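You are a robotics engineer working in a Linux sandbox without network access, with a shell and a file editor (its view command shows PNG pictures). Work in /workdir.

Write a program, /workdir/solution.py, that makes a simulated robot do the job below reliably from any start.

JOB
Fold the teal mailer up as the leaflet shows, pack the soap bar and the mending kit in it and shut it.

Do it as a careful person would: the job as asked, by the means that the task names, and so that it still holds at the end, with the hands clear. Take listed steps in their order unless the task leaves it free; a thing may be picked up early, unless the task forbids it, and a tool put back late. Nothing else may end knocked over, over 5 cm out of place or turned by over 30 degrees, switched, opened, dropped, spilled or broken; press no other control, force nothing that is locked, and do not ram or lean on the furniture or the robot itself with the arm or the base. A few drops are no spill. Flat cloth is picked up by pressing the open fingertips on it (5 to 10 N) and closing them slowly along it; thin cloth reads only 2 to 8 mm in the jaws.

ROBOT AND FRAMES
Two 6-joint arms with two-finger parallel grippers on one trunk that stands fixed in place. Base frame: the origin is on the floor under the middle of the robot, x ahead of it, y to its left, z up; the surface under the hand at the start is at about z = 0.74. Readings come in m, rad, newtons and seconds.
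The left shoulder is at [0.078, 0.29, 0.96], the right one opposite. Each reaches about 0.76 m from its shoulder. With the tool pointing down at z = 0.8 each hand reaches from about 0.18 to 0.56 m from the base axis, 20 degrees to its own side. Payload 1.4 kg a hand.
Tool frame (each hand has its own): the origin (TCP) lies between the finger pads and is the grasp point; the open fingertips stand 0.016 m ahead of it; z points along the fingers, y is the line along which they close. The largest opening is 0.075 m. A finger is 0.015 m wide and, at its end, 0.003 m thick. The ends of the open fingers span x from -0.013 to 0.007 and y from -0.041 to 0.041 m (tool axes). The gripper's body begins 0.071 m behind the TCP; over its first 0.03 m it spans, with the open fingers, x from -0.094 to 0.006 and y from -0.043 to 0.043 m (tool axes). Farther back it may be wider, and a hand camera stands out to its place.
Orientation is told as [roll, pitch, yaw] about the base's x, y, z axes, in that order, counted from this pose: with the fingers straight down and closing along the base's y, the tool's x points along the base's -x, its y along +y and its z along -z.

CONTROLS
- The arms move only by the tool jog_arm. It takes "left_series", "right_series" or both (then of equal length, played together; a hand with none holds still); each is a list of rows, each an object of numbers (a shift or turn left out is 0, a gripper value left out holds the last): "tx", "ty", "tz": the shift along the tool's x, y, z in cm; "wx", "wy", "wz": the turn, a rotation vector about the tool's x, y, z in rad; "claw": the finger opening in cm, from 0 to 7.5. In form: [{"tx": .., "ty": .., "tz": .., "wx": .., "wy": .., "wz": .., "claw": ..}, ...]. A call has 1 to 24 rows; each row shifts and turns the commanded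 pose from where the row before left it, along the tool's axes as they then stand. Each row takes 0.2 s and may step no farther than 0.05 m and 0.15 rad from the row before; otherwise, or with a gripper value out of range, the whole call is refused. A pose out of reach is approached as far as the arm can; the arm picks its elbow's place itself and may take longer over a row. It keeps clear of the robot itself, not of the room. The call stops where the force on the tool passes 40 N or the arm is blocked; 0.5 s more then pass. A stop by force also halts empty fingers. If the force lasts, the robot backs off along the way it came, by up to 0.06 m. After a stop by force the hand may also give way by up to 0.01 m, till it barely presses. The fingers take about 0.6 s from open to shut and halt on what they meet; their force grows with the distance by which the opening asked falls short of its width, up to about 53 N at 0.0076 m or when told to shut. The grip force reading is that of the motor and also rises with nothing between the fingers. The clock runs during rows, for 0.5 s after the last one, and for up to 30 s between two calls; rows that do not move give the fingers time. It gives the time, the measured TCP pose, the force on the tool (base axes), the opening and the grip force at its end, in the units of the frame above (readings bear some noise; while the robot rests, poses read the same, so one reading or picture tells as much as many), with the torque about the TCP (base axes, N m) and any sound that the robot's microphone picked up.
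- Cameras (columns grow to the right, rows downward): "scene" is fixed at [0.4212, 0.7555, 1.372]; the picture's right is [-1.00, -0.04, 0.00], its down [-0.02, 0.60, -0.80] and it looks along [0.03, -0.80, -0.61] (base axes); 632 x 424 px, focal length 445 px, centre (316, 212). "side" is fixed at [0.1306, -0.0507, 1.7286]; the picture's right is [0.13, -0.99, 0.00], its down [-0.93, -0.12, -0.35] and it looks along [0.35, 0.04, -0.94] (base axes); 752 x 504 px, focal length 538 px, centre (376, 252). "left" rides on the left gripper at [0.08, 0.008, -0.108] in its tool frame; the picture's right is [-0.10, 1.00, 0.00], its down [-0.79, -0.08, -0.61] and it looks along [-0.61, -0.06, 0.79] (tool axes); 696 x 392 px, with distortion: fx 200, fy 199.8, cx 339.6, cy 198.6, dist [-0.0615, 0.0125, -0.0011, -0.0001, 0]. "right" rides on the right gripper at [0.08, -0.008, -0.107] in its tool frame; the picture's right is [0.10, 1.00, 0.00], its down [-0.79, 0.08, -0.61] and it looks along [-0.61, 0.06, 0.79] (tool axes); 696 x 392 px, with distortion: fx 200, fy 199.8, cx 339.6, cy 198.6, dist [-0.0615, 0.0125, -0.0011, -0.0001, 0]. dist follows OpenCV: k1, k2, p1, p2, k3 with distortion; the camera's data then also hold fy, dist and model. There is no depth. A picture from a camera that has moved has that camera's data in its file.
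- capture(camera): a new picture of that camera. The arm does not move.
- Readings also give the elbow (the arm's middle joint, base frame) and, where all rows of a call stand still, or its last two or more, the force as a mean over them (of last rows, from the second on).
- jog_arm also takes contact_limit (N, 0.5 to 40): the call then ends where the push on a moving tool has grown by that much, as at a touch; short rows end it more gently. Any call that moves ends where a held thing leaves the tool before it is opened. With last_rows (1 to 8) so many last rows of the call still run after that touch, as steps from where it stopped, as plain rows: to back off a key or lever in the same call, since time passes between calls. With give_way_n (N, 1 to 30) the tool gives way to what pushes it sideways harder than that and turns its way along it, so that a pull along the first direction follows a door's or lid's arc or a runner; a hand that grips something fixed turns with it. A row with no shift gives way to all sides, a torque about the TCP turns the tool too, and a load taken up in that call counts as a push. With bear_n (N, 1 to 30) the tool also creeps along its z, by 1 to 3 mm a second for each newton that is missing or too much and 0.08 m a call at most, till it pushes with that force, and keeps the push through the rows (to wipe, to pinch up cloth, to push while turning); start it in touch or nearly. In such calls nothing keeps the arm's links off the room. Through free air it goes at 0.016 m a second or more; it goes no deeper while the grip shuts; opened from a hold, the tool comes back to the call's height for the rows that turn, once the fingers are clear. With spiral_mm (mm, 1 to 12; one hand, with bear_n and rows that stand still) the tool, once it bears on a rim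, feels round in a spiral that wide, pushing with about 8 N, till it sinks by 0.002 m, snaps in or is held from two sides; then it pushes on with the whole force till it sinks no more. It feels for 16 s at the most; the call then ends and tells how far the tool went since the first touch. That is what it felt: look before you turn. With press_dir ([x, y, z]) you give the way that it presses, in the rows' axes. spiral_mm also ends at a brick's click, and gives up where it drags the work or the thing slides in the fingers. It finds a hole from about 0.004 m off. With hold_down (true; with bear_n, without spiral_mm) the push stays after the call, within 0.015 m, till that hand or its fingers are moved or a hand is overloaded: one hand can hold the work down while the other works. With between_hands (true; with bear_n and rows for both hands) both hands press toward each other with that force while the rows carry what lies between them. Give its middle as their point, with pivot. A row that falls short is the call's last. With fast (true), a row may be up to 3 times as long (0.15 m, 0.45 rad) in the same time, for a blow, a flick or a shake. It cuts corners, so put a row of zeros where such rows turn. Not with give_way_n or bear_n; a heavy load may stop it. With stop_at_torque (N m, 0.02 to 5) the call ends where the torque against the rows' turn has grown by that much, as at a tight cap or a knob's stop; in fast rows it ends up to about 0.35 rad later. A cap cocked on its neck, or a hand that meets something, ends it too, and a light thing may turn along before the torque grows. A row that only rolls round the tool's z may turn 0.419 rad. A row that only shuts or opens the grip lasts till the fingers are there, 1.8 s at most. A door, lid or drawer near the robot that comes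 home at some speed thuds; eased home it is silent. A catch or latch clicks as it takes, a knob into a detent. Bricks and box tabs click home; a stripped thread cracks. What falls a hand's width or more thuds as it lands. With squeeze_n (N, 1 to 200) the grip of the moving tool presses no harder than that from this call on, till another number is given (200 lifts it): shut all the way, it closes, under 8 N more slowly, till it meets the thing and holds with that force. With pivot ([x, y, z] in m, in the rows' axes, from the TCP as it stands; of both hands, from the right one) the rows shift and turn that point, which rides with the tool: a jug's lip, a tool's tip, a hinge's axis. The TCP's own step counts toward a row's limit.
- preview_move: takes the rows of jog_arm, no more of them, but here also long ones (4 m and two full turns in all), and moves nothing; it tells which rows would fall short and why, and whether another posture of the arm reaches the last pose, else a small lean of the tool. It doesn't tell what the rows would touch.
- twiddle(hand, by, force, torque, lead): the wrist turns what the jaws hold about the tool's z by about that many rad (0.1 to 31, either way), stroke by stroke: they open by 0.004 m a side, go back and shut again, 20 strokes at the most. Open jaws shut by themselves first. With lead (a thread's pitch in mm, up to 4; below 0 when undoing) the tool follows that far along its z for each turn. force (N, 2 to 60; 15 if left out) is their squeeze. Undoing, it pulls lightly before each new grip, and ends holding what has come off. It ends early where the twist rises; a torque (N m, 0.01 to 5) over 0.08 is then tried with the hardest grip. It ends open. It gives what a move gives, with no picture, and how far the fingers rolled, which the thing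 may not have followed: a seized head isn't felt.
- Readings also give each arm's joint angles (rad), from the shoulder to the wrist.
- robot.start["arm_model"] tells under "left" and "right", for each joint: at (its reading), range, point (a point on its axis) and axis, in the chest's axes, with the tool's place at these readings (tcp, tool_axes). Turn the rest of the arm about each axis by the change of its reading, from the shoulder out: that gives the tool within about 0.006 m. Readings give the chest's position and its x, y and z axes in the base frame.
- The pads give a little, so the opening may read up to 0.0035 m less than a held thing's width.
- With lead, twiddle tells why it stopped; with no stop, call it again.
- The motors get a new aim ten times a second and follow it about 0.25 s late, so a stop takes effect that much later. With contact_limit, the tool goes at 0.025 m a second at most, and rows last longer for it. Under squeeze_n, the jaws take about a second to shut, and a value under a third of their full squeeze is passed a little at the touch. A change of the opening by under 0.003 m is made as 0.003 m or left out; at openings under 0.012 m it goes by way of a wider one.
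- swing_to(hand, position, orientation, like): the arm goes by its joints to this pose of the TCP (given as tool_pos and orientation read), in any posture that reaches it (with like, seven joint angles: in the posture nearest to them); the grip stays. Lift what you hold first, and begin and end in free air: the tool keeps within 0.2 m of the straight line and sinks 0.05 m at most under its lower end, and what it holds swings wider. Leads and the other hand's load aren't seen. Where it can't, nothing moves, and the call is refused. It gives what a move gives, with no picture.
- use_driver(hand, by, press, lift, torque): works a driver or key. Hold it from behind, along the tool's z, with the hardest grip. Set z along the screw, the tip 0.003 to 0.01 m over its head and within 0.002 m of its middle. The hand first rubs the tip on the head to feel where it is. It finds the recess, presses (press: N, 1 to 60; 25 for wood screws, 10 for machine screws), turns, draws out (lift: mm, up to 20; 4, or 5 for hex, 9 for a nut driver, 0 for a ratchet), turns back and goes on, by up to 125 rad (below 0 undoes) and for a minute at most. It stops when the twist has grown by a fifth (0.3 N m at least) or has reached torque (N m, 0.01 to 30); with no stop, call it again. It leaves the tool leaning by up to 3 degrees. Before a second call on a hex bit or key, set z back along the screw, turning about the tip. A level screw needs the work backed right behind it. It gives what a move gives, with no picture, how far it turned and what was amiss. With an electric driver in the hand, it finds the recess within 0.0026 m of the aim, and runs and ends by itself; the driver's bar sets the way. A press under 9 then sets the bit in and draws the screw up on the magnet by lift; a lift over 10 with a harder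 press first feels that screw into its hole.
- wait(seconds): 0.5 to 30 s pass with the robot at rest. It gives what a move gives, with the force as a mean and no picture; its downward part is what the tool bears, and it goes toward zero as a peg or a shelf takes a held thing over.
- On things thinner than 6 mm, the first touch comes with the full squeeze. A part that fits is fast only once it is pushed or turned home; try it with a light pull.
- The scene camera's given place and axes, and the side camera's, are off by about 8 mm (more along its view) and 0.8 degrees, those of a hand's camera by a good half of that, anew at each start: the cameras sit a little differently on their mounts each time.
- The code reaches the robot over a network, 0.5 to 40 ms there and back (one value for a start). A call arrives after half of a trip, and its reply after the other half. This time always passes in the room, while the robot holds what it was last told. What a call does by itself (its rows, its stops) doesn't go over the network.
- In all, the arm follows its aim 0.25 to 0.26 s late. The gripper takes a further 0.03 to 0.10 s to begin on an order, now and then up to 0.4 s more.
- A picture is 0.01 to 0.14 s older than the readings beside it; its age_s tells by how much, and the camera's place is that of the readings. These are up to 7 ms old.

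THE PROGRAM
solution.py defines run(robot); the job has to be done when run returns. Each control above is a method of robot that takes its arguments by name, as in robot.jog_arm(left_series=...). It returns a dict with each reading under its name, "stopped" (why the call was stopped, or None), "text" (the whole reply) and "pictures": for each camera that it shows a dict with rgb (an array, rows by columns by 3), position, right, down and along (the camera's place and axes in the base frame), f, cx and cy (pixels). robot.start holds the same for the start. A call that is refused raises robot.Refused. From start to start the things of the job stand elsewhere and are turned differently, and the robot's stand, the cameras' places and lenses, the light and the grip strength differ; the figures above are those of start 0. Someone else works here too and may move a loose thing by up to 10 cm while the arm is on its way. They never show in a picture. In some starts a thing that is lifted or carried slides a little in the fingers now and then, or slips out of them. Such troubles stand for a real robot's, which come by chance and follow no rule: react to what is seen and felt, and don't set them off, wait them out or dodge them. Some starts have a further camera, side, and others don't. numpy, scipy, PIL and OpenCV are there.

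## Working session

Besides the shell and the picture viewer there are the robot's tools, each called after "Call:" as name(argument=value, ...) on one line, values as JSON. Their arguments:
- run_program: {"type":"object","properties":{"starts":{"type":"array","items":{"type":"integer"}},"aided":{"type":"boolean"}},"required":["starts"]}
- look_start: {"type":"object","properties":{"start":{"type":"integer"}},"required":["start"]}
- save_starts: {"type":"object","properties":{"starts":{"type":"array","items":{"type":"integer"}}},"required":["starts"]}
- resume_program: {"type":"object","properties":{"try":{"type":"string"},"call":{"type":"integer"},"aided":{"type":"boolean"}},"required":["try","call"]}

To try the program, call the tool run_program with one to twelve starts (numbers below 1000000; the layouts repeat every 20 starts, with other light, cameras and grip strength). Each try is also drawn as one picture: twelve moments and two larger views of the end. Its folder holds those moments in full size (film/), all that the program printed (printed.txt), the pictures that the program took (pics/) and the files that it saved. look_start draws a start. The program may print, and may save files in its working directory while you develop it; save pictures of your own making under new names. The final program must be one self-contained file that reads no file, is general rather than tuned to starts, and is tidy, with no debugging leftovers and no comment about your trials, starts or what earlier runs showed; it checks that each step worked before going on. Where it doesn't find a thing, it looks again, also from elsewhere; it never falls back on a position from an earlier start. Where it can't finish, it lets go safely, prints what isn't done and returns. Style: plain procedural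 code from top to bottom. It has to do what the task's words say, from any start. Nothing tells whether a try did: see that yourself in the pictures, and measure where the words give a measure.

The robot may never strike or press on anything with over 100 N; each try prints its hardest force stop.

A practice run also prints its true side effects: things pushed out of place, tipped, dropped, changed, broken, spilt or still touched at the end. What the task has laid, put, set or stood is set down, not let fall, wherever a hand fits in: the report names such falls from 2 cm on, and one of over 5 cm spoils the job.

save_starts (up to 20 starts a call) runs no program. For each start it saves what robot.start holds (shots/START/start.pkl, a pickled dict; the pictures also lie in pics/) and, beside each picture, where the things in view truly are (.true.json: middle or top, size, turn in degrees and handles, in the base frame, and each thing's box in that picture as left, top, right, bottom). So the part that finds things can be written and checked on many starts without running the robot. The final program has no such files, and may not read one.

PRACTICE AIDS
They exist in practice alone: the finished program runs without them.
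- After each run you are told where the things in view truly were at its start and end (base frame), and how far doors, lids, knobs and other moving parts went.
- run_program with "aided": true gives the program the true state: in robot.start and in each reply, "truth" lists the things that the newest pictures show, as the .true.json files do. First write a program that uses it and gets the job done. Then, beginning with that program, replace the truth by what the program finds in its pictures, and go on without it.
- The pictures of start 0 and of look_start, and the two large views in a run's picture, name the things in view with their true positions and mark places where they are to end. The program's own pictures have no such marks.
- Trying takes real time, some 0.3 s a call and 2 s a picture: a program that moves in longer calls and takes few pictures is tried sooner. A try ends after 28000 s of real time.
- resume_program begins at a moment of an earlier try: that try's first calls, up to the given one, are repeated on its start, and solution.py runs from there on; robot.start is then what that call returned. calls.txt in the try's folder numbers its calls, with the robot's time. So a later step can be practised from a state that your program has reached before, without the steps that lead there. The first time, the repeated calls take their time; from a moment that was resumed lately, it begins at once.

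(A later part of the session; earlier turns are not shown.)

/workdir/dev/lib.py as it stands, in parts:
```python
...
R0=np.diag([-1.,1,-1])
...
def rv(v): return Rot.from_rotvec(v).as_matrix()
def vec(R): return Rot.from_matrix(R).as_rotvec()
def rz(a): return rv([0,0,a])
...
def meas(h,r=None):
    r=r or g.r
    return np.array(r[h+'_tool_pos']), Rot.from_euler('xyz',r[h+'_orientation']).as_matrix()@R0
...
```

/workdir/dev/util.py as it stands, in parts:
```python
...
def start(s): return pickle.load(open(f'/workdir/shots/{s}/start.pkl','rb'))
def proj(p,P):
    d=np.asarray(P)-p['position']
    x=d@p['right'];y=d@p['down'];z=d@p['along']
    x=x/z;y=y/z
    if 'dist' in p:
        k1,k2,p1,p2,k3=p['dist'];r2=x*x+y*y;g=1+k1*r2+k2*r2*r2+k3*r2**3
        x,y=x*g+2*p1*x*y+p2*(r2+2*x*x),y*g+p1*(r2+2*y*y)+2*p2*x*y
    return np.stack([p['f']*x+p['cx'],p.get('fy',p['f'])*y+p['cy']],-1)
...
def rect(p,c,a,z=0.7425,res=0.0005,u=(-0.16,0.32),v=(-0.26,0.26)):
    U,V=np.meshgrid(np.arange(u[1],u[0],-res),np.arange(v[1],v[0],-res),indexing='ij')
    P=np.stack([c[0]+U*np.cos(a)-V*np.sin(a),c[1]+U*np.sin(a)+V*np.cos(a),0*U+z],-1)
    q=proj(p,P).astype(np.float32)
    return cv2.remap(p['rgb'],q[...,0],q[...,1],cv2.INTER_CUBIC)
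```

```bash
cd /workdir; cat > dev/fit.py <<'E'
import numpy as np, cv2
from scipy.spatial.transform import Rotation as Rot
from scipy.ndimage import map_coordinates
from scipy.optimize import least_squares
from util import proj
TH=3.0
half=[(-117,0),(-117,109),(-101,135),(-58,135),(-58,88),(-54,88),(-54,154),(-49,154),(-49,220),(49,220),(49,154),(54,154),(54,88),(58,88),(58,135),(101,135),(115,109),(115,85),(120,77),(123,94),(138,112),(166,131),(198,131),(216,77),(222,77),(222,72),(262,72),(274,66),(279,54),(279,0)]
def samples(half,step=4):
    P=[];N=[]
    for a,b in zip(half,half[1:]):
        a=np.array(a,float);b=np.array(b,float);L=np.linalg.norm(b-a)
        if L<9: continue
        d=(b-a)/L;n=np.array([-d[1],d[0]])
        for t in np.linspace(3,L-3,max(2,int(L/step))):
            p=a+d*t
            for s in (1,-1): P.append([p[0],s*p[1],0]);N.append([n[0],s*n[1],0])
    return np.array(P),np.array(N)
def cam(pic,R,t):
    q=dict(pic); q['position']=t; q['right'],q['down'],q['along']=R.T; return q
def camM(pic,c,Rm):
    R=np.stack([pic['right'],pic['down'],pic['along']],1); R=Rot.from_matrix(R).as_matrix()
    return Rm.T@R, Rm.T@(pic['position']-c)*1000
def edges(pic,R,t,P,N,rad):
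    img=pic['rgb'].astype(float); c=cam(pic,R,t)
    X=P.copy(); X[:,2]=np.where(((t-P)*N).sum(1)>0,0,TH)
    D=(X-t)@R; vis=(D[:,2]>20)&(np.hypot(D[:,0],D[:,1])<2.1*D[:,2])
    q=proj(c,X); tg=proj(c,X+np.cross(N,[0,0,1]))-q; n=np.stack([-tg[:,1],tg[:,0]],1); n/=np.linalg.norm(n,axis=1)[:,None]
    n*=np.sign(((proj(c,X+N)-q)*n).sum(1))[:,None]
    s=np.arange(-rad-4,rad+4.01,0.5); pts=q[:,None]+s[None,:,None]*n[:,None]
    vis&=(pts[...,0].min(1)>0)&(pts[...,1].min(1)>0)&(pts[...,0].max(1)<img.shape[1]-1)&(pts[...,1].max(1)<img.shape[0]-1)
    v=np.stack([map_coordinates(img[...,k],[pts[...,1],pts[...,0]],order=1,mode='nearest') for k in range(3)],-1)
    teal=(v[...,1]-v[...,0])/(v[...,1]+v[...,0]+10); warm=(v[...,0]-v[...,2])/(v[...,0]+v[...,2]+10)
    gr=v[:,9:-7,0]-v[:,7:-9,0]
    ok=(teal[:,:-16]>0.12)&(warm[:,16:]>0.08)&(v[:,16:,0]>70)
    sc=np.where(ok,gr,0); j=sc.argmax(1); i=np.arange(len(j)); vis&=sc[i,j]>12
    w=np.stack([np.maximum(gr[i,np.clip(j+k,0,gr.shape[1]-1)],0) for k in range(-2,3)],1); off=(w*np.arange(-2,3)).sum(1)/(w.sum(1)+1e-9)
    e=q+n*(s[8:-8][j]+0.5*off)[:,None]
    return X[vis],e[vis],n[vis],vis
def fit(pic,R,t,P,N,rads=(25,15,8,4,2,2)):
    for rad in rads:
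        X,e,n,vis=edges(pic,R,t,P,N,rad)
        if len(X)<20: return R,t,0,9
        def f(x): return ((proj(cam(pic,Rot.from_rotvec(x[:3]/100).as_matrix()@R,t+x[3:]),X)-e)*n).sum(1)
        r=least_squares(f,np.zeros(6),loss='cauchy',f_scale=max(0.4,rad/6))
        R=Rot.from_rotvec(r.x[:3]/100).as_matrix()@R; t=t+r.x[3:]
    return R,t,len(X),np.median(abs(r.fun))
E
cat > /tmp/f.py <<'E'
import sys; sys.path.insert(0,'/workdir/dev')
from fit import *; import glob,pickle
from lib import rz,vec
c=np.array([0.369,-0.019,0.74]);Rm=rz(np.radians(-10.3))
P,N=samples(half); acc=0;wt=0
res=0.4
U,V=np.meshgrid(np.arange(295,-130,-res),np.arange(235,-235,-res),indexing='ij')
for f in sorted(glob.glob('runs/005_start0/pic_*.pkl')):
    d=pickle.load(open(f,'rb')); p=d['pic']; R0,t0=camM(p,c,Rm)
    R,t,n,m=fit(p,R0,t0,P,N)
    tip=np.array(d['r'][d['cam']+'_tool_pos']); tipM=Rm.T@(tip-c)*1000; tt=R@R0.T@(tipM-t0)+t
    print(f[-7:-4],d['cam'],n,round(m,2),np.round(np.degrees(vec(R@R0.T)),1),np.round(tt-tipM,1))
    if m<0.6:
        X=np.stack([U,V,0*U+3],-1); q=proj(cam(p,R,t),X).astype(np.float32); D=(X-t)@R
        im=cv2.remap(p['rgb'],q[...,0],q[...,1],cv2.INTER_CUBIC).astype(float)
        r=np.linalg.norm(D,axis=-1); w=(t[2]/r)**6*(100/r)**2*(D[...,2]>0.45*r)
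        dark=cv2.dilate(((im.max(-1)-im.min(-1))<20).astype(np.uint8),np.ones((1,1)))
        dark=cv2.dilate(cv2.erode(dark,np.ones((9,9))),np.ones((21,21)))
        w=w*(1-dark)+1e-9; acc=acc+im*w[...,None]; wt=wt+w
im=np.ascontiguousarray((acc/wt[...,None]).astype(np.uint8))
for s in (1,): cv2.polylines(im,[np.array([[(235-s*v)/res*16,(295-u)/res*16] for u,v in half]).astype(np.int32)],False,(255,0,0),1,cv2.LINE_AA,4)
cv2.imwrite('v/rect.png',im[...,::-1])
E
python3 /tmp/f.py
```

```text
003 right 213 0.32 [-1.1 -0.9  1.9] [5.5 8.  1.1]
005 right 223 0.43 [-2.6 -0.7  1.9] [ 6.8 -5.2 -2.8]
007 right 188 0.39 [-1.7 -1.2  1.9] [12.7  1.3  0.8]
009 right 165 0.37 [-1.3 -1.5  2.5] [11.2 -2.1 -5.8]
011 right 244 0.4 [-1.5 -1.5  2.5] [10.7 -0.8 -5.3]
013 right 194 0.4 [-1.3 -1.6  2.1] [13.  -0.5 -5.2]
015 right 258 0.31 [-1.8 -1.4  2.4] [ 8.9 -6.7 -4.3]
017 right 215 0.35 [-1.7 -1.8  1.6] [11.9  3.6 -1.9]
019 right 217 0.28 [-0.7 -1.1  2.2] [10.   6.8 -1.9]
021 right 198 0.11 [-1.7 -2.1  1.1] [7.2 4.3 1.1]
023 right 221 0.11 [-1.9 -2.1  1.2] [8.5 2.7 2.2]
025 right 235 0.29 [-0.8 -1.2  2.2] [6.  9.8 0.2]
027 right 244 0.4 [-1.3 -1.3  2.6] [11.3  6.2 -2. ]
029 right 221 0.35 [-2.6 -0.7  1.2] [ 6.7 -1.9  3.9]
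031 right 215 0.4 [-2.5 -1.1  1.8] [ 8.1 -3.1  1.4]
033 right 216 0.33 [-2.4 -0.7  2. ] [ 8.2 -5.3  0.9]
036 left 237 0.24 [-0.5 -1.4 -1.6] [ 1.2 -2.8  1. ]
038 left 215 0.36 [ 1.1 -1.5 -1.7] [-3.3 -3.3  4.4]
040 left 214 0.38 [-0.4 -5.2 -1.8] [10.7 -7.8 21.2]
042 left 216 0.37 [ 0.6 -1.5 -1.6] [-2.1  0.5  0.7]
044 left 238 0.33 [ 1.5  2.6 -1.8] [-27.2   5.7 -17. ]
046 left 220 0.34 [-0.  -2.1 -1.6] [-0.1 -0.6 -1.2]
048 left 244 0.23 [-0.5 -2.5 -1.8] [ 0.9 -2.6 -2. ]
050 left 216 0.35 [ 0.8 -2.4 -1.5] [-2.5 -1.7  2.4]
052 left 235 0.22 [ 0.1 -2.  -1.7] [ 0.6 -1.5  3. ]
054 left 259 0.38 [-1.8 -6.7 -1.8] [19.6 -8.7 21.8]
056 left 156 0.35 [ 0.   0.4 -1.3] [ -9.7   5.6 -12.5]
058 left 188 0.32 [-1.4 -2.5 -1.6] [ 3.5 -3.6 -4.2]
060 left 226 0.33 [ 0.1 -1.6 -1.9] [-1.4 -2.5  2.1]
062 left 183 0.42 [-0.2 -1.  -1.5] [-0.3 -2.7 -1.7]
064 left 248 0.14 [-0.1 -2.7 -1.7] [ 2.2 -2.   3.1]
066 left 208 0.26 [-1.7 -4.9 -1.7] [14.1 -6.9 15.5]
```

View /workdir/v/rect.png

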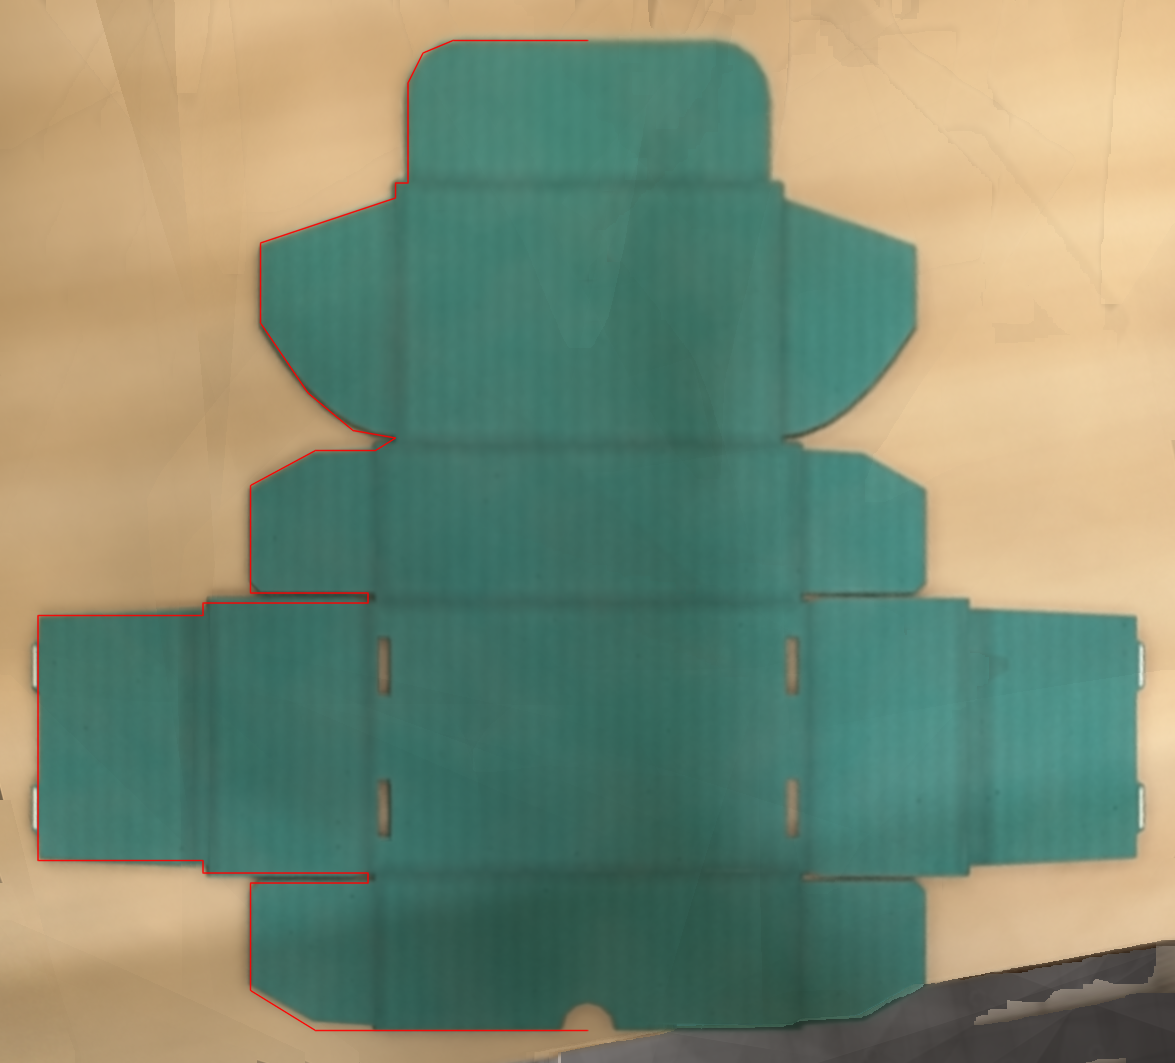

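```bash
cd /workdir; cat >> dev/fit.py <<'E'
half=[(-116.5,10),(-116.5,85),(-114,86),(-113.5,110),(-99,135),(-61,135),(-58,132),(-58,88),(-55.5,88),(-55.5,152.5),(-51.5,153),(-48.5,220),(48.5,220),(51.5,153),(55.5,152.5),(55.5,88),(58,88),(58,132),(61,135),(99,135),(113.5,110),(114,86),(120,79),(124.5,95),(132,105),(143,115),(164,131),(197,131),(215.5,78),(222,78),(222,72.5),(259,72.5),(273,67),(279,53),(279,0)]
E
cat > dev/kin.py <<'E'
import numpy as np
from scipy.spatial.transform import Rotation as Rot
IDX=[0,1,3,4,5,6]
def rod(a,t):
    K=np.array([[0,-a[2],a[1]],[a[2],0,-a[0]],[-a[1],a[0],0]]); return np.eye(3)+np.sin(t)*K+(1-np.cos(t))*K@K
def arm(st,h):
    m=st['arm_model'][h]; C=np.array(st['chest position'])
    ax=np.array(m['axis'])[IDX]; ax/=np.linalg.norm(ax,axis=1)[:,None]
    return dict(at=np.array(m['at'])[IDX],pt=np.array(m['point'])[IDX]+C,ax=ax,p=np.array(m['tcp'])+C,R=Rot.from_matrix(np.array(m['tool_axes']).T).as_matrix(),rng=np.array(m['range'])[IDX])
def fk(A,q,full=False):
    R=np.eye(3);t=np.zeros(3);ax=[];pt=[];fr=[]
    for i in range(6):
        ax.append(R@A['ax'][i]);pt.append(R@A['pt'][i]+t)
        Q=rod(A['ax'][i],q[i]-A['at'][i]); t=t+R@(A['pt'][i]-Q@A['pt'][i]); R=R@Q; fr.append((R,t))
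    p=R@A['p']+t; Rt=R@A['R']
    if not full: return p,Rt
    ax=np.array(ax);pt=np.array(pt)
    return p,Rt,np.vstack([np.cross(ax,p-pt).T,ax.T]),pt,fr
def ik(A,p,R,q=None,it=40):
    q=np.array(A['at'] if q is None else q,float)
    for _ in range(it):
        a,B,J,_,_=fk(A,q,True); e=np.r_[p-a,Rot.from_matrix(R@B.T).as_rotvec()]
        if abs(e).max()<1e-5: break
        d=np.linalg.solve(J.T@J+1e-4*np.eye(6),J.T@e); q=np.clip(q+d*min(1,0.4/abs(d).max()),A['rng'][:,0],A['rng'][:,1])
    return q,np.linalg.norm(e[:3])+0.2*np.linalg.norm(e[3:])
E
cat > /tmp/f.py <<'E'
import sys; sys.path.insert(0,'/workdir/dev')
from fit import *; import glob,pickle
from lib import rz,vec,meas,rv
from kin import *; from util import start
np.set_printoptions(suppress=True,linewidth=200)
c=np.array([0.369,-0.019,0.74]);Rm=rz(np.radians(-10.3)); st=start(0)
P,N=samples(half); out=[]
for f in sorted(glob.glob('runs/005_start0/pic_*.pkl')):
    d=pickle.load(open(f,'rb')); p=d['pic']; R0,t0=camM(p,c,Rm); h=d['cam']
    R,t,n,m=fit(p,R0,t0,P,N)
    tp,tR=meas(h,d['r']); tipM=Rm.T@(tp-c)*1000; tt=R@R0.T@(tipM-t0)+t
    A=arm(st,h); q=np.array(d['r'][h+'_joint angles'])[IDX]
    q1,_=ik(A,tp,tR,q); q2,_=ik(A,c+Rm@tt/1000,Rm@R@R0.T@Rm.T@tR,q)
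    print(f[-7:-4],h,n,round(m,2),p['age_s'],np.round(q,2),np.round(np.degrees(q2-q1),1),np.round((fk(A,q)[0]-tp)*1000,1),np.round(tR.T@(p['position']-tp)*1000,1))
E
python3 /tmp/f.py
```

```text
003 right 208 0.08 0.05 [ 0.52  0.52  1.9   0.79  1.74 -0.91] [ 1.3  1.3 -2.   0.6  1.5 -0.5] [-0.3  0.2 -0. ] [  81.2   -7.5 -107.3]
005 right 222 0.08 0.047 [0.32 0.77 1.35 0.96 1.36 0.96] [ 0.1  1.9 -3.3  2.4  2.6 -2. ] [-0.2  0.4 -0. ] [  80.8   -8.3 -107.4]
007 right 197 0.19 0.048 [0.61 0.62 1.7  1.01 1.86 0.31] [-0.   1.9 -3.   1.   2.4 -1.6] [-0.4  0.4 -0. ] [  80.9   -8.  -106.9]
009 right 163 0.16 0.027 [0.58 0.93 1.07 1.47 1.3  0.59] [ 0.1  2.6 -4.3  1.7  3.  -1.5] [-0.5 -0.1 -0.4] [  80.7   -8.2 -107.1]
011 right 238 0.12 0.033 [0.53 0.98 0.99 1.52 1.33 0.56] [ 0.2  3.2 -5.5  0.7  2.8 -1.5] [-0.4  0.3 -0.3] [  81.1   -8.2 -107. ]
013 right 192 0.13 0.05 [0.55 1.03 0.9  1.53 1.32 0.34] [ 0.   3.9 -6.9  0.5  2.8 -1.3] [-0.6  0.3  0.4] [  81.2   -8.1 -107.4]
015 right 254 0.12 0.035 [0.46 0.52 1.88 0.93 1.29 0.96] [-0.4  1.5 -2.   1.1  2.8 -2.4] [-0.5  0.5 -0.3] [  80.7   -8.2 -107.1]
017 right 214 0.09 0.043 [0.54 1.05 0.71 1.51 1.4  0.07] [  0.3   5.5 -10.4   1.2   2.4  -1.2] [-0.2  0.3  0. ] [  81.1   -7.9 -107.3]
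019 right 215 0.05 0.038 [ 0.61  0.64  1.63  1.26  1.57 -0.48] [ 0.9  2.  -2.9  0.5  1.8 -0.6] [-0.3  0.4  0.2] [  81.    -7.8 -107.2]
021 right 193 0.08 0.043 [ 0.8   0.42  1.76  0.66  1.41 -0.44] [ 0.5  1.5 -2.4  1.2  2.3 -1.6] [-0.1  0.1 -0.5] [  81.3   -7.4 -107.2]
023 right 219 0.12 0.032 [ 0.83  0.46  1.76  0.55  1.57 -0.12] [ 0.3  1.2 -2.1  1.1  2.2 -1.9] [-0.4 -0.1 -0.3] [  81.3   -7.8 -107.3]
025 right 229 0.11 0.043 [ 0.8   0.57  1.63  1.16  1.75 -0.66] [ 1.4  2.  -2.5  0.4  2.  -0.5] [-0.1  0.4 -0.2] [  80.9   -7.7 -107. ]
027 right 237 0.08 0.048 [ 0.55  0.97  0.98  1.52  1.58 -0.1 ] [ 0.8  3.5 -6.2  0.7  2.3 -1. ] [ 0.3  0.7 -0. ] [  80.6   -7.9 -107.3]
029 right 216 0.07 0.042 [0.16 0.38 1.92 0.51 1.43 0.32] [ 0.5  1.1 -2.5  1.6  2.1 -1.6] [-0.3  0.6  0.1] [  80.8   -8.4 -107.1]
031 right 209 0.06 0.051 [0.6  1.06 0.62 1.39 1.76 0.92] [  0.1   6.8 -13.5   7.4   2.5  -1.8] [ 0.2  0.  -0.2] [  80.8   -8.1 -107.3]
033 right 221 0.08 0.034 [0.6  0.97 0.98 1.28 1.77 1.29] [-0.1  2.  -3.9  2.6  2.5 -1.9] [-0.6  0.3  0.1] [  80.7   -8.2 -107.2]
036 left 229 0.07 0.028 [ 0.78  0.56  1.74  0.89  1.71 -0.5 ] [ 0.8 -1.1  1.8 -2.5  0.7 -0.7] [-0.2  0.3 -0.1] [  80.1    8.  -107.1]
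038 left 214 0.06 0.028 [0.54 0.81 1.09 0.98 1.7  0.08] [ 0.8 -2.2  3.6 -2.8  0.9 -1.3] [-0.1  0.3  0.4] [  80.2    8.4 -107.7]
040 left 212 0.06 0.042 [0.52 1.25 0.34 1.47 1.61 0.26] [ 0.7 -6.9  8.9 -7.3  1.  -1.3] [-0.1  0.3 -0. ] [  79.6    8.1 -106.1]
042 left 214 0.05 0.025 [0.53 1.25 0.34 1.45 1.61 0.26] [  0.4  -8.9  17.7 -10.2   0.8  -1.3] [-0.1  0.5 -0.4] [  80.1    8.2 -107.6]
044 left 242 0.18 0.034 [ 0.44  0.68  1.4   0.96  1.56 -0.03] [ 0.6 -2.   7.9 -3.   0.7 -1.3] [-0.2 -0.1  0.1] [  80.9    8.1 -107.7]
046 left 224 0.2 0.05 [0.73 0.68 1.52 0.9  1.39 0.38] [ 0.6 -1.2  2.  -2.4  1.1 -1.1] [0.  0.3 0.2] [  80.     8.2 -107.7]
048 left 239 0.07 0.024 [ 0.59  1.14  0.64  1.53  1.38 -0.23] [ 0.6 -4.1  7.6 -6.   0.6 -1.1] [ 0.1  0.6 -0.1] [  79.9    8.3 -107.1]
050 left 211 0.07 0.036 [ 0.55  0.67  1.65  0.44  1.44 -0.2 ] [ 0.7 -1.5  2.6 -2.9  0.9 -1.6] [-0.5  0.2 -0.3] [  80.3    8.3 -108.1]
052 left 234 0.1 0.037 [ 0.61  0.52  1.85  0.52  1.71 -0.8 ] [ 0.5 -1.6  2.4 -2.8  0.6 -1.3] [ 0.   0.8 -0.2] [  80.1    8.  -107.6]
054 left 254 0.13 0.042 [ 0.52  1.33  0.32  1.53  1.28 -1.02] [ 0.4 -8.3 11.3 -9.9  0.5 -1.3] [0.6 0.6 0.5] [  81.3    7.9 -106.3]
056 left 157 0.11 0.051 [ 0.68  1.02  1.    1.47  1.27 -0.95] [ 0.3 -2.2  7.6 -5.   0.3 -0.9] [-0.6  0.4 -0.3] [  80.6    7.6 -107.5]
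058 left 192 0.11 0.044 [ 0.65  1.07  0.89  1.52  1.27 -0.83] [ 0.5 -2.6  4.9 -5.1  0.2 -1. ] [-0.1  0.3 -0.2] [  80.1    7.7 -107.7]
060 left 223 0.11 0.051 [ 0.48  0.44  1.76  0.9   1.7  -0.  ] [ 0.8 -1.7  2.  -2.   0.4 -1.2] [-0.   0.   0.1] [  80.1    7.8 -107.5]
062 left 185 0.1 0.043 [0.82 0.92 1.25 1.08 2.   0.07] [ 0.7 -1.1  2.4 -2.8  0.6 -0.9] [-0.1 -0.2  0. ] [  79.9    8.1 -107.4]
064 left 258 0.07 0.032 [ 0.54  0.68  1.58  0.56  1.23 -1.09] [ 0.4 -1.9  3.1 -3.5  0.5 -1.4] [-0.   0.7 -0.3] [  80.3    7.4 -107.9]
066 left 210 0.06 0.05 [ 0.65  1.27  0.34  1.45  1.54 -0.71] [ 0.3 -7.6 11.7 -9.5  0.5 -1.4] [-0.2 -0.2  0. ] [  79.     8.6 -109.1]
```

```bash
cd /workdir; grep -v snap runs/005_start0/log.txt | sed -n '18,36p' | cut -c1-230 | sed 's/| base 0,0,1 yaw -100.0 tilt 0//'; sed -n '37,45p' runs/005_start0/calls.txt | tr '\n' ';'
```

```text
#34 t=39  L [-2.2, 100.0, 152.6] e[-2, 0, 3] F[-6, 3, -1] o75.0 R [-18.9, -332.7, 189.8] e[1, -3, -10] F[2, -1, 0] o75.0 |  
#35 t=42  L [-58.2, 109.1, 77.8] e[0, 0, -3] F[3, -1, 0] o0.0 |  
#37 t=44  L [100.7, 108.4, 118.8] e[-1, -1, 4] F[-6, 2, -1] o75.0 |  
#39 t=46  L [104.7, 86.5, 100.7] e[-5, 0, -1] F[0, -1, 0] o0.0 |   left hand out of reach, approached as far as the arm can: row 3 (row 3: joint 4 at its end (1 is at the should
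#41 t=47  L [108.4, 82.5, 98.5] e[1, -1, -3] F[2, -1, 0] o75.0 |   left hand out of reach, approached as far as the arm can: row 1 (row 1: the arm can't take that pose from this
#43 t=49  L [39.0, 153.2, 100.3] e[-4, -2, -8] F[-1, 0, 0] o0.0 |  
#45 t=51  L [-55.0, 12.6, 79.0] e[2, -2, 6] F[0, 0, 1] o75.0 |  
#47 t=53  L [21.0, 64.7, 94.7] e[1, -3, 5] F[-6, 3, 0] o0.0 |   left hand out of reach, approached as far as the arm can: row 4 (row 4: joint 4 at its end (1 is at the should
#49 t=55  L [62.4, 77.2, 49.1] e[-2, -3, -7] F[5, -2, -1] o75.0 |  
#51 t=57  L [27.5, 142.0, 68.3] e[1, -1, -5] F[3, -1, -1] o0.0 |  
#53 t=59  L [96.8, 75.0, 66.7] e[-4, -2, -6] F[0, 0, 0] o74.5 |   left hand out of reach, approached as far as the arm can: row 5 (row 5: joint 4 at its end (1 is at the should
#55 t=61  L [-36.8, 57.0, 72.8] e[4, 1, 4] F[-7, 5, 0] o0.0 |  
#57 t=62  L [-27.6, 62.1, 76.3] e[2, -2, 5] F[-6, 2, -1] o74.3 |   left hand out of reach, approached as far as the arm can: row 2 (row 2: joint 4 at its end (1 is at the should
#59 t=65  L [-35.9, 184.4, 107.7] e[2, -3, -3] F[3, -2, 1] o0.0 |  
#61 t=67  L [1.1, 80.0, 54.7] e[1, -1, 3] F[-1, 1, 0] o74.5 |  
#63 t=70  L [75.2, 68.1, 64.0] e[-2, 1, -3] F[-2, 0, 1] o0.0 |  
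#65 t=73  L [101.6, 51.6, 88.6] e[0, 2, 0] F[-1, 1, 1] o75.0 |   left hand out of reach, approached as far as the arm can: row 5 (row 5: the arm can't take that pose from this
37 44.1 s jog_arm;38 44.2 s capture;39 45.5 s jog_arm;40 45.6 s capture;41 47.1 s jog_arm;42 47.1 s capture;43 48.8 s jog_arm;44 48.8 s capture;45 50.6 s jog_arm;
```

```bash
cd /workdir; cat > /tmp/f.py <<'E'
import sys; sys.path.insert(0,'/workdir/dev')
from util import *; from lib import meas
rows=[]
for h in ('left','right'):
    ims=[]
    for s in (1,2,6,10):
        st=start(s); p=st['pictures'][h]; tp,tR=meas(h,st)
        im=cv2.resize(p['rgb'][140:220,255:435],None,fx=2.6,fy=2.6,interpolation=cv2.INTER_CUBIC)
        for y in (-37.5,37.5):
            for x,z in ((0,16),(6,16),(-6,16),(0,0)):
                q=(proj(p,tp+tR@np.array([x,y,z])/1000)-[255,140]+0.5)*2.6
                cv2.circle(im,tuple(q.astype(int)),1,(255,0,0) if x==0 else (0,0,255),-1)
        ims.append(im)
    rows.append(np.hstack(ims))
    ims=[]
    for n in ((5,9,13,3) if h=='right' else (38,46,60,36)):
        d=pickle.load(open(f'runs/005_start0/pic_{n:03d}.pkl','rb')); p=d['pic']
        ims.append(cv2.resize(p['rgb'][140:220,255:435],None,fx=2.6,fy=2.6,interpolation=cv2.INTER_CUBIC))
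    rows.append(np.hstack(ims))
cv2.imwrite('v/t.png',np.vstack(rows)[...,::-1])
E
python3 /tmp/f.py
```

```text
(no output)
```

View /workdir/v/t.png

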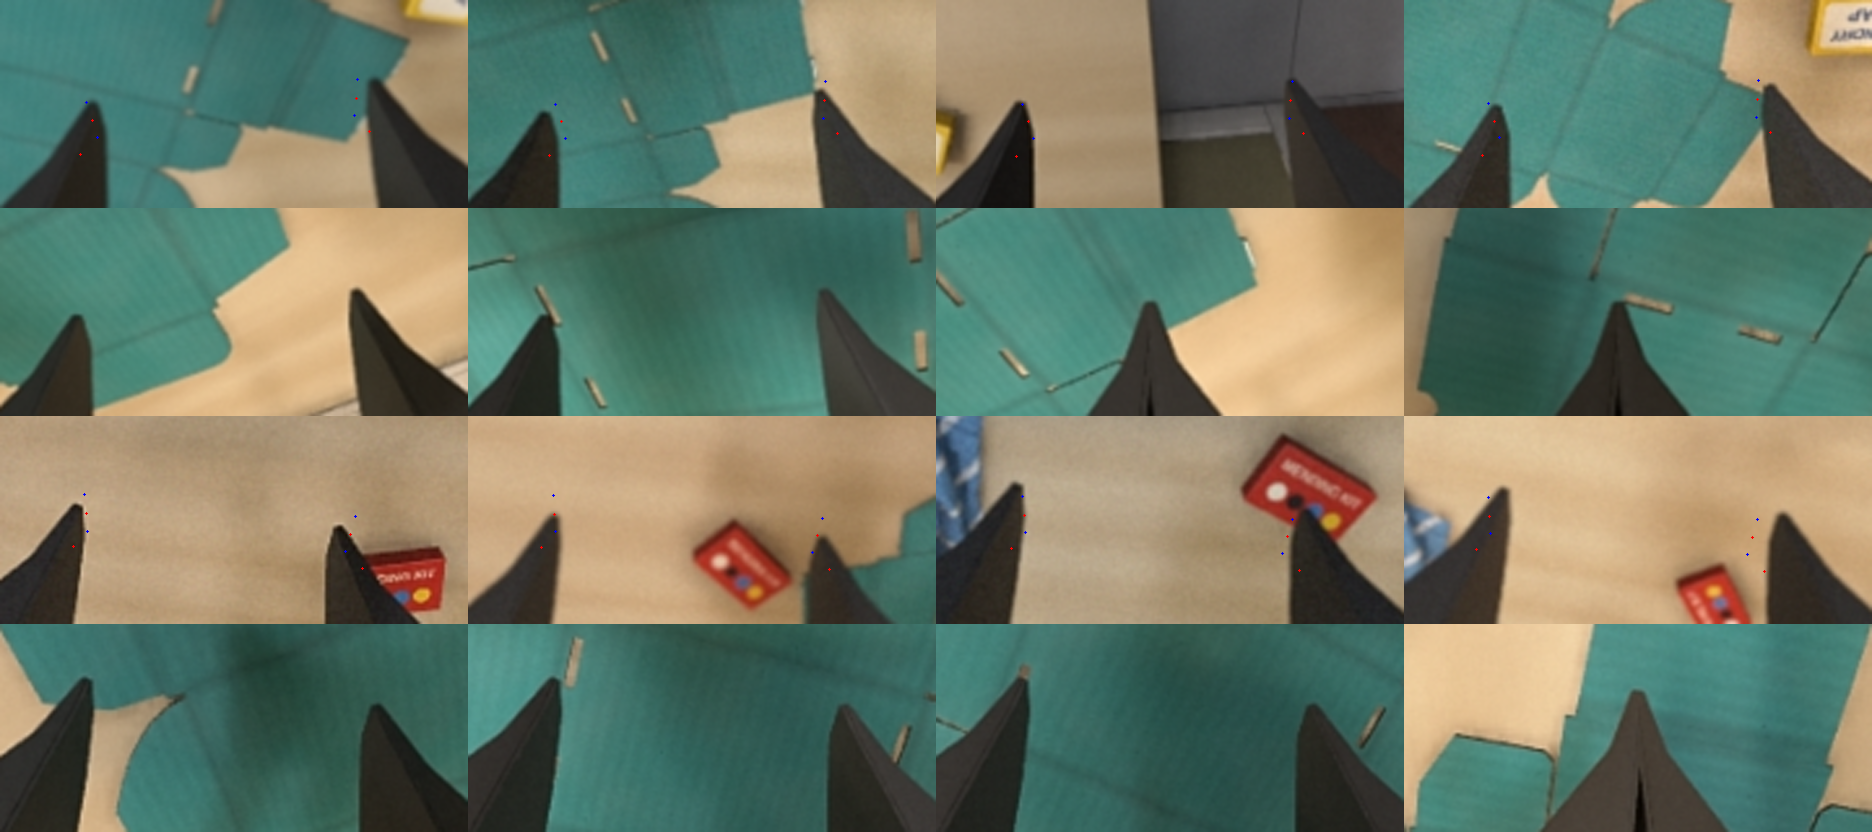

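```bash
cd /workdir; cat >> dev/fit.py <<'E'
def find_tip(rgb,q):
    x0,y0=int(q[0])-20,int(q[1])-14
    a=cv2.resize(rgb[y0:y0+48,x0:x0+40].astype(np.float32),None,fx=4,fy=4,interpolation=cv2.INTER_LINEAR)
    f=a.max(-1)+1.5*(a.max(-1)-a.min(-1))
    lv=np.percentile(f[120:],20)
    n,lab,st,_=cv2.connectedComponentsWithStats((f<lv+55).astype(np.uint8))
    k=np.bincount(lab[-1])[1:].argmax()+1; top=st[k,1]
    if top<2 or top>120: return None
    xs=np.nonzero(lab[top+8]==k)[0]
    if not 10<xs.max()-xs.min()<34: return None
    return np.array([x0+(xs.mean()+0.5)/4-0.5,y0+top/4-0.5])
def mount(pic,tp,tR,opening,x=5.0):
    Rc=Rot.from_matrix(tR.T@np.stack([pic['right'],pic['down'],pic['along']],1)).as_matrix(); tc=tR.T@(pic['position']-tp)*1000
    X=np.array([[x,s*(opening*500+1.3),16] for s in(-1,1)])
    q=[find_tip(pic['rgb'],a) for a in proj(cam(pic,Rc,tc),X)]
    if any(a is None for a in q): return None
    r=least_squares(lambda d:(proj(cam(pic,Rc,tc+d),X)-q).ravel(),np.zeros(3))
    return Rc,tc,r.x,r.fun
E
cat > /tmp/f.py <<'E'
import sys; sys.path.insert(0,'/workdir/dev')
from fit import *; import glob,pickle
from lib import rz,vec,meas,rv
from kin import *; from util import start
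np.set_printoptions(suppress=True,linewidth=200,precision=2)
D=[]
for s in range(20):
    st=start(s)
    for h in ('left','right'):
        m=mount(st['pictures'][h],*meas(h,st),st[h+'_opening'])
        if m: D.append(np.r_[m[1],m[2],m[3][1],st['pictures'][h]['f']])
D=np.array(D); print(len(D),D.mean(0),D.std(0))
c=np.array([0.369,-0.019,0.74]);Rm=rz(np.radians(-10.3)); st=start(0)
P,N=samples(half); obs=[]; ms={'left':[],'right':[]}
for f in sorted(glob.glob('runs/005_start0/pic_*.pkl')):
    d=pickle.load(open(f,'rb')); p=d['pic']; R0,t0=camM(p,c,Rm); h=d['cam']
    if int(f[-7:-4]) in (40,44,54,56,66): continue
    R,t,n,m=fit(p,R0,t0,P,N)
    tp,tR=meas(h,d['r']); A=arm(st,h); q=np.array(d['r'][h+'_joint angles'])[IDX]; q,_=ik(A,tp,tR,q)
    if d['r'][h+'_opening']>0.07:
        m=mount(p,tp,tR,d['r'][h+'_opening'])
        if m: ms[h].append(m[1]+m[2])
    obs.append((h,q,R,t,f[-7:-4],d['r']))
for h in ms: print(h,np.array(ms[h]).mean(0),np.array(ms[h]).std(0),len(ms[h]))
pickle.dump((obs,ms),open('/tmp/obs.pkl','wb'))
E
python3 /tmp/f.py
cat > /tmp/f2.py <<'E'
import sys; sys.path.insert(0,'/workdir/dev')
from fit import *; import glob,pickle
from lib import rz,vec,meas,rv
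from kin import *; from util import start
np.set_printoptions(suppress=True,linewidth=200,precision=2)
obs,ms=pickle.load(open('/tmp/obs.pkl','rb')); st=start(0)
A={h:arm(st,h) for h in ms}; C={h:mount(st['pictures'][h],*meas(h,st),0.075) for h in ms}
def torque(A,q):
    p,R,J,pt,fr=fk(A,q,True); ax=J[3:].T
    m=[(1.0,(pt[1]+pt[2])/2,2),(1.0,(pt[2]+pt[3])/2,3),(0.5,pt[4],4),(0.9,p+R@[-0.04,0,-0.11],6)]
    return np.array([sum(ax[i]@np.cross(c-pt[i],[0,0,-9.81*w]) for w,c,k in m if i<k) for i in range(6)])
T=[torque(A[o[0]],o[1]) for o in obs]
for mode in (0,1,2):
  def f(x,pr=False):
    Rm=rz(np.radians(-10.3+x[3])); c=np.array([369,-19,740])+x[:3]; res=[]
    for (h,q,R,t,n,r),tq in zip(obs,T):
        y=x[4:28] if h=='left' else x[28:52]
        dq=y[:6]+(mode>0)*y[12:18]*tq+(mode>1)*y[18:24]*np.tanh(tq/0.1)
        p,Rt=fk(A[h],q+np.radians(dq)); Rc=Rt@rv(np.radians(y[6:9]))@C[h][0]; tc=np.mean(ms[h],0)+y[9:12]
        Ro=Rm@R; to=c+Rm@t; Rto=Ro@(rv(np.radians(y[6:9]))@C[h][0]).T
        e=np.r_[to+Rto@([0,0,16]-tc)-(p*1000+Rt@[0,0,16]),np.degrees(vec(Ro@Rc.T))*3]; res.append(e)
        if pr and mode==2: print(n,h,e,tq,np.array(r[h+'_wrist_force']))
    if pr: print('rms',np.sqrt((np.array(res)**2).mean(0)))
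    pri=[x[:4]/[2,2,.5,1]]+[y/np.r_[[2]*6,[.5]*3,[.5]*3,[1]*6,[1]*6] for y in (x[4:28],x[28:52])]
    return np.r_[np.ravel(res),np.concatenate(pri)]
  r=least_squares(f,np.zeros(52)); f(r.x,True); print(r.x[:4]); print(r.x[4:28]); print(r.x[28:])
E
python3 /tmp/f2.py
```

```text
37 [  79.77   -0.6  -107.52   -0.97    0.52    1.31   -0.    200.  ] [0.74 7.78 0.83 4.55 3.04 4.58 0.39 0.  ]
left [  78.56    8.76 -106.01] [0.23 0.13 0.48] 6
right [  69.74   -9.63 -105.3 ] [0.08 0.06 0.25] 6
rms [1.27 1.52 0.99 0.63 0.68 0.7 ]
[ 1.28 -6.77 -0.01 -1.33]
[ 1.13 -0.25  0.26 -1.72  0.17 -1.69 -0.52  0.05  0.3   0.73 -0.04 -0.9   0.   -0.    0.    0.    0.    0.    0.   -0.    0.    0.   -0.   -0.  ]
[-0.34 -0.5   1.03 -0.19  1.86 -0.56  0.48 -0.35 -0.3   2.03 -0.03 -1.54  0.    0.    0.    0.    0.    0.    0.    0.    0.    0.    0.    0.  ]
rms [0.94 1.16 0.78 0.51 0.62 0.71]
[ 0.93 -7.04  0.11 -1.25]
[ 1.12 -0.96  0.99 -1.71  0.08 -1.47 -0.62  0.11  0.44  0.81 -0.11 -0.2  -0.    0.06 -0.19  0.99  0.98  0.01 -0.    0.   -0.    0.    0.   -0.  ]
[-0.34 -1.4   0.24 -0.15  1.92 -0.6   0.42 -0.17 -0.33  1.8   0.   -0.54  0.    0.06  0.2   0.68  1.   -0.    0.    0.    0.    0.    0.    0.  ]
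003 right [ 0.35 -0.88  0.41  0.53  0.56 -0.41] [ 0.    7.66  3.91  0.06 -0.11  0.  ] [ 2.3  1.8 -0.9]
005 right [-0.04  1.13  1.46 -0.36 -0.26  0.82] [ 0.    9.97  4.75  0.27  0.13 -0.01] [ 4.4  0.8 -1.2]
007 right [-0.41 -0.74 -0.89 -0.79  0.5  -0.83] [ 0.    8.36  3.97 -0.13 -0.13  0.01] [ 3.6  1.6 -0.3]
009 right [-0.21  0.72 -0.09 -0.24 -0.48 -0.39] [ 0.   10.33  4.29 -0.32  0.14 -0.  ] [-6.4 -3.7 -0.8]
011 right [-0.16  0.98 -0.06 -0.23 -0.26 -0.43] [ 0.   10.53  4.28 -0.36  0.13 -0.  ] [-4.4 -2.7 -0.6]
013 right [ 1.01 -1.16  0.26 -0.07 -0.54 -1.26] [ 0.   10.8   4.37 -0.3   0.13 -0.  ] [-5.5 -3.2  0.1]
015 right [-0.    0.72  0.67 -0.24  0.62  0.23] [ 0.    7.51  3.81 -0.1   0.16 -0.  ] [3.9 1.1 0. ]
017 right [ 0.37 -1.23 -0.09  1.   -1.28 -0.85] [ 0.   11.17  4.65 -0.05  0.08 -0.01] [-5.8 -2.5 -1.1]
019 right [ 0.01  0.14  0.5   0.07  0.82 -1.34] [ 0.    8.29  3.79 -0.42 -0.01 -0.01] [ 1.2  0.5 -0.7]
021 right [ 2.06 -1.85 -1.14 -0.04 -0.5   0.9 ] [ 0.    8.07  4.98  0.6   0.06 -0.  ] [4.5 3.7 0. ]
023 right [ 1.1  -2.19 -1.11 -0.34 -1.08  0.84] [ 0.    8.37  5.01  0.7  -0.    0.  ] [-2.1 -3.   0.6]
025 right [-0.67  1.4  -0.39 -1.07  0.29 -0.13] [ 0.    8.22  4.19 -0.16 -0.11  0.  ] [0.8 2.1 1. ]
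027 right [-0.24  0.77  0.22 -0.27 -0.36 -0.03] [ 0.   10.5   4.31 -0.35 -0.01 -0.  ] [-4.9 -3.6  0. ]
029 right [-0.42  0.86  1.99  0.66 -0.91  1.02] [ 0.    7.55  4.8   0.64  0.08 -0.01] [3.6 1.6 0.3]
031 right [-0.9   1.01 -0.4  -1.14 -0.62  0.4 ] [ 0.   11.49  4.94  0.27 -0.06  0.  ] [-7.  -4.4 -1.3]
033 right [-0.84  1.62 -1.   -1.41 -0.09  0.37] [ 0.   10.91  4.7   0.05 -0.06  0.01] [1.8 1.8 0. ]
036 left [ 0.91  0.34 -0.93  0.72 -0.28  0.91] [ 0.    8.25  4.27  0.1  -0.09  0.  ] [ 2.8 -2.  -0.5]
038 left [-1.99 -1.3   0.98  0.23 -0.58 -0.78] [ 0.   10.68  5.21  0.53 -0.06  0.  ] [-5.4  2.8 -1.1]
042 left [-0.82  1.23  0.47 -0.17 -0.5   0.49] [ 0.   12.06  4.86  0.31 -0.01  0.  ] [ 1.5 -1.4  0.3]
046 left [ 1.12  0.79 -0.77  0.29 -0.29  0.35] [ 0.    9.3   4.59  0.23  0.1  -0.01] [0.4 0.  1.2]
048 left [-0.78 -0.23 -0.02 -0.31  0.13  0.17] [ 0.   11.44  4.6  -0.09  0.09 -0.01] [-5.4  3.5  0.2]
050 left [-0.9  -0.27 -0.33 -0.47 -0.36 -1.45] [ 0.    9.49  4.81  0.71  0.05 -0.  ] [ 4.4 -3.3 -1.3]
052 left [ 1.12  0.93  0.12  0.   -0.6   0.4 ] [ 0.    8.27  4.56  0.56 -0.09  0.01] [ 3.2 -1.9 -1.3]
058 left [ 0.55 -0.13 -0.1  -0.26  0.26  0.64] [ 0.   10.9   4.3  -0.35  0.12 -0.02] [-5.5  3.4 -0.8]
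060 left [-0.79 -2.07  1.02 -0.45  0.04 -0.42] [ 0.    7.76  4.57  0.22 -0.06  0.  ] [ 2.9 -2.5  0.7]
062 left [ 0.04  0.55 -1.15  0.53 -0.38  0.57] [ 0.   10.4   4.4  -0.   -0.2   0.01] [-1.2  1.6 -0.1]
064 left [ 0.37  0.66 -0.06 -0.4  -0.77 -0.62] [0.   9.6  4.87 0.64 0.13 0.  ] [-1.9  0.8  0.6]
rms [0.85 1.1  0.79 0.58 0.57 0.73]
[ 0.69 -7.25  0.11 -1.29]
[ 1.16 -0.81  0.58 -1.69  0.16 -1.41 -0.53  0.08  0.5   0.79 -0.14 -0.09 -0.    0.07 -0.14  0.52 -0.07 -0.    0.   -0.2   0.14  0.24  0.23 -0.01]
[-0.33 -1.24  0.27 -0.18  1.96 -0.57  0.37 -0.1  -0.32  1.8  -0.   -0.45 -0.    0.06  0.21  0.16 -0.28 -0.01  0.   -0.31  0.07  0.23  0.29 -0.08]
```

```bash
cd /workdir; cat > /tmp/f3.py <<'E'
import sys; sys.path.insert(0,'/workdir/dev')
import glob,pickle
from lib import *
from kin import *; from util import start
np.set_printoptions(suppress=True,linewidth=200,precision=2)
st=start(0)
for h,rg in (('right',range(2,33,2)),('left',(35,37))):
    A=arm(st,h); qp=None
    for n in rg:
        s=pickle.load(open(f'runs/005_start0/state_{n}.pkl','rb'))
        q=np.array(s['r'][h+'_joint angles'])[IDX]; qm,_=ik(A,*meas(h,s['r']),q); qc,_=ik(A,*s['cmd'][h],q)
        if qp is not None: print(n,np.degrees(qc-qp).round(0),np.degrees(qm-qc), 'short' in s['r']['text'] or 'reach' in s['r']['text'])
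        qp=qc
E
python3 /tmp/f3.py
```

```text
4 [-12.  14. -32.  10. -22. 108.] [ 0.14  1.03 -0.27  0.12  0.49 -0.2 ] False
6 [ 17.  -8.  20.   3.  29. -38.] [-0.2   1.19 -0.76  0.56 -0.53  0.32] False
8 [ -2.  19. -37.  27. -33.  16.] [ 0.22 -0.25 -0.09 -0.09  0.54 -0.06] False
10 [-2.  4. -6.  4.  2. -2.] [-0.17 -1.1   1.49 -0.66 -0.21  0.41] True
12 [  1.   4.  -7.   0.  -1. -12.] [-0.42 -2.12  3.63 -0.53  0.24 -0.44] True
14 [ -5. -32.  60. -33.  -2.  37.] [-0.09  0.67  0.6  -1.21  0.37 -1.59] False
16 [  5.  37. -77.  33.   8. -53.] [-0.29 -5.46 10.19 -1.22 -0.58 -0.28] False
18 [  4. -29.  61. -14.   9. -31.] [-0.46  0.27  1.45 -1.68 -0.27 -0.53] False
20 [ 11. -12.   7. -34. -10.   3.] [-0.27 -0.26  1.85 -1.58  0.17 -1.06] False
22 [ 2.  4. -1. -6. 10. 19.] [-0.24 -1.71  2.92 -1.9  -0.59 -1.09] False
24 [ -2.   6.  -6.  36.  10. -32.] [ 0.01 -1.48  1.85 -2.52 -0.24 -0.2 ] False
26 [-14.  24. -40.  19. -10.  33.] [-0.39 -2.58  4.4  -0.69  0.05 -0.44] True
28 [-22. -37.  57. -57.  -9.  24.] [-0.39  0.21  1.71 -2.27  0.01 -0.3 ] False
30 [ 25.  45. -83.  54.  19.  34.] [-0.42 -5.61 10.2  -6.09 -0.58 -0.33] False
32 [ -0. -10.  27.  -9.   0.  21.] [-0.15 -1.06  3.37 -2.91 -0.33 -0.53] False
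37 [-14.  17. -39.   6.  -1.  34.] [ 0.24 -1.09  1.07 -0.48  0.13 -0.65] False
```

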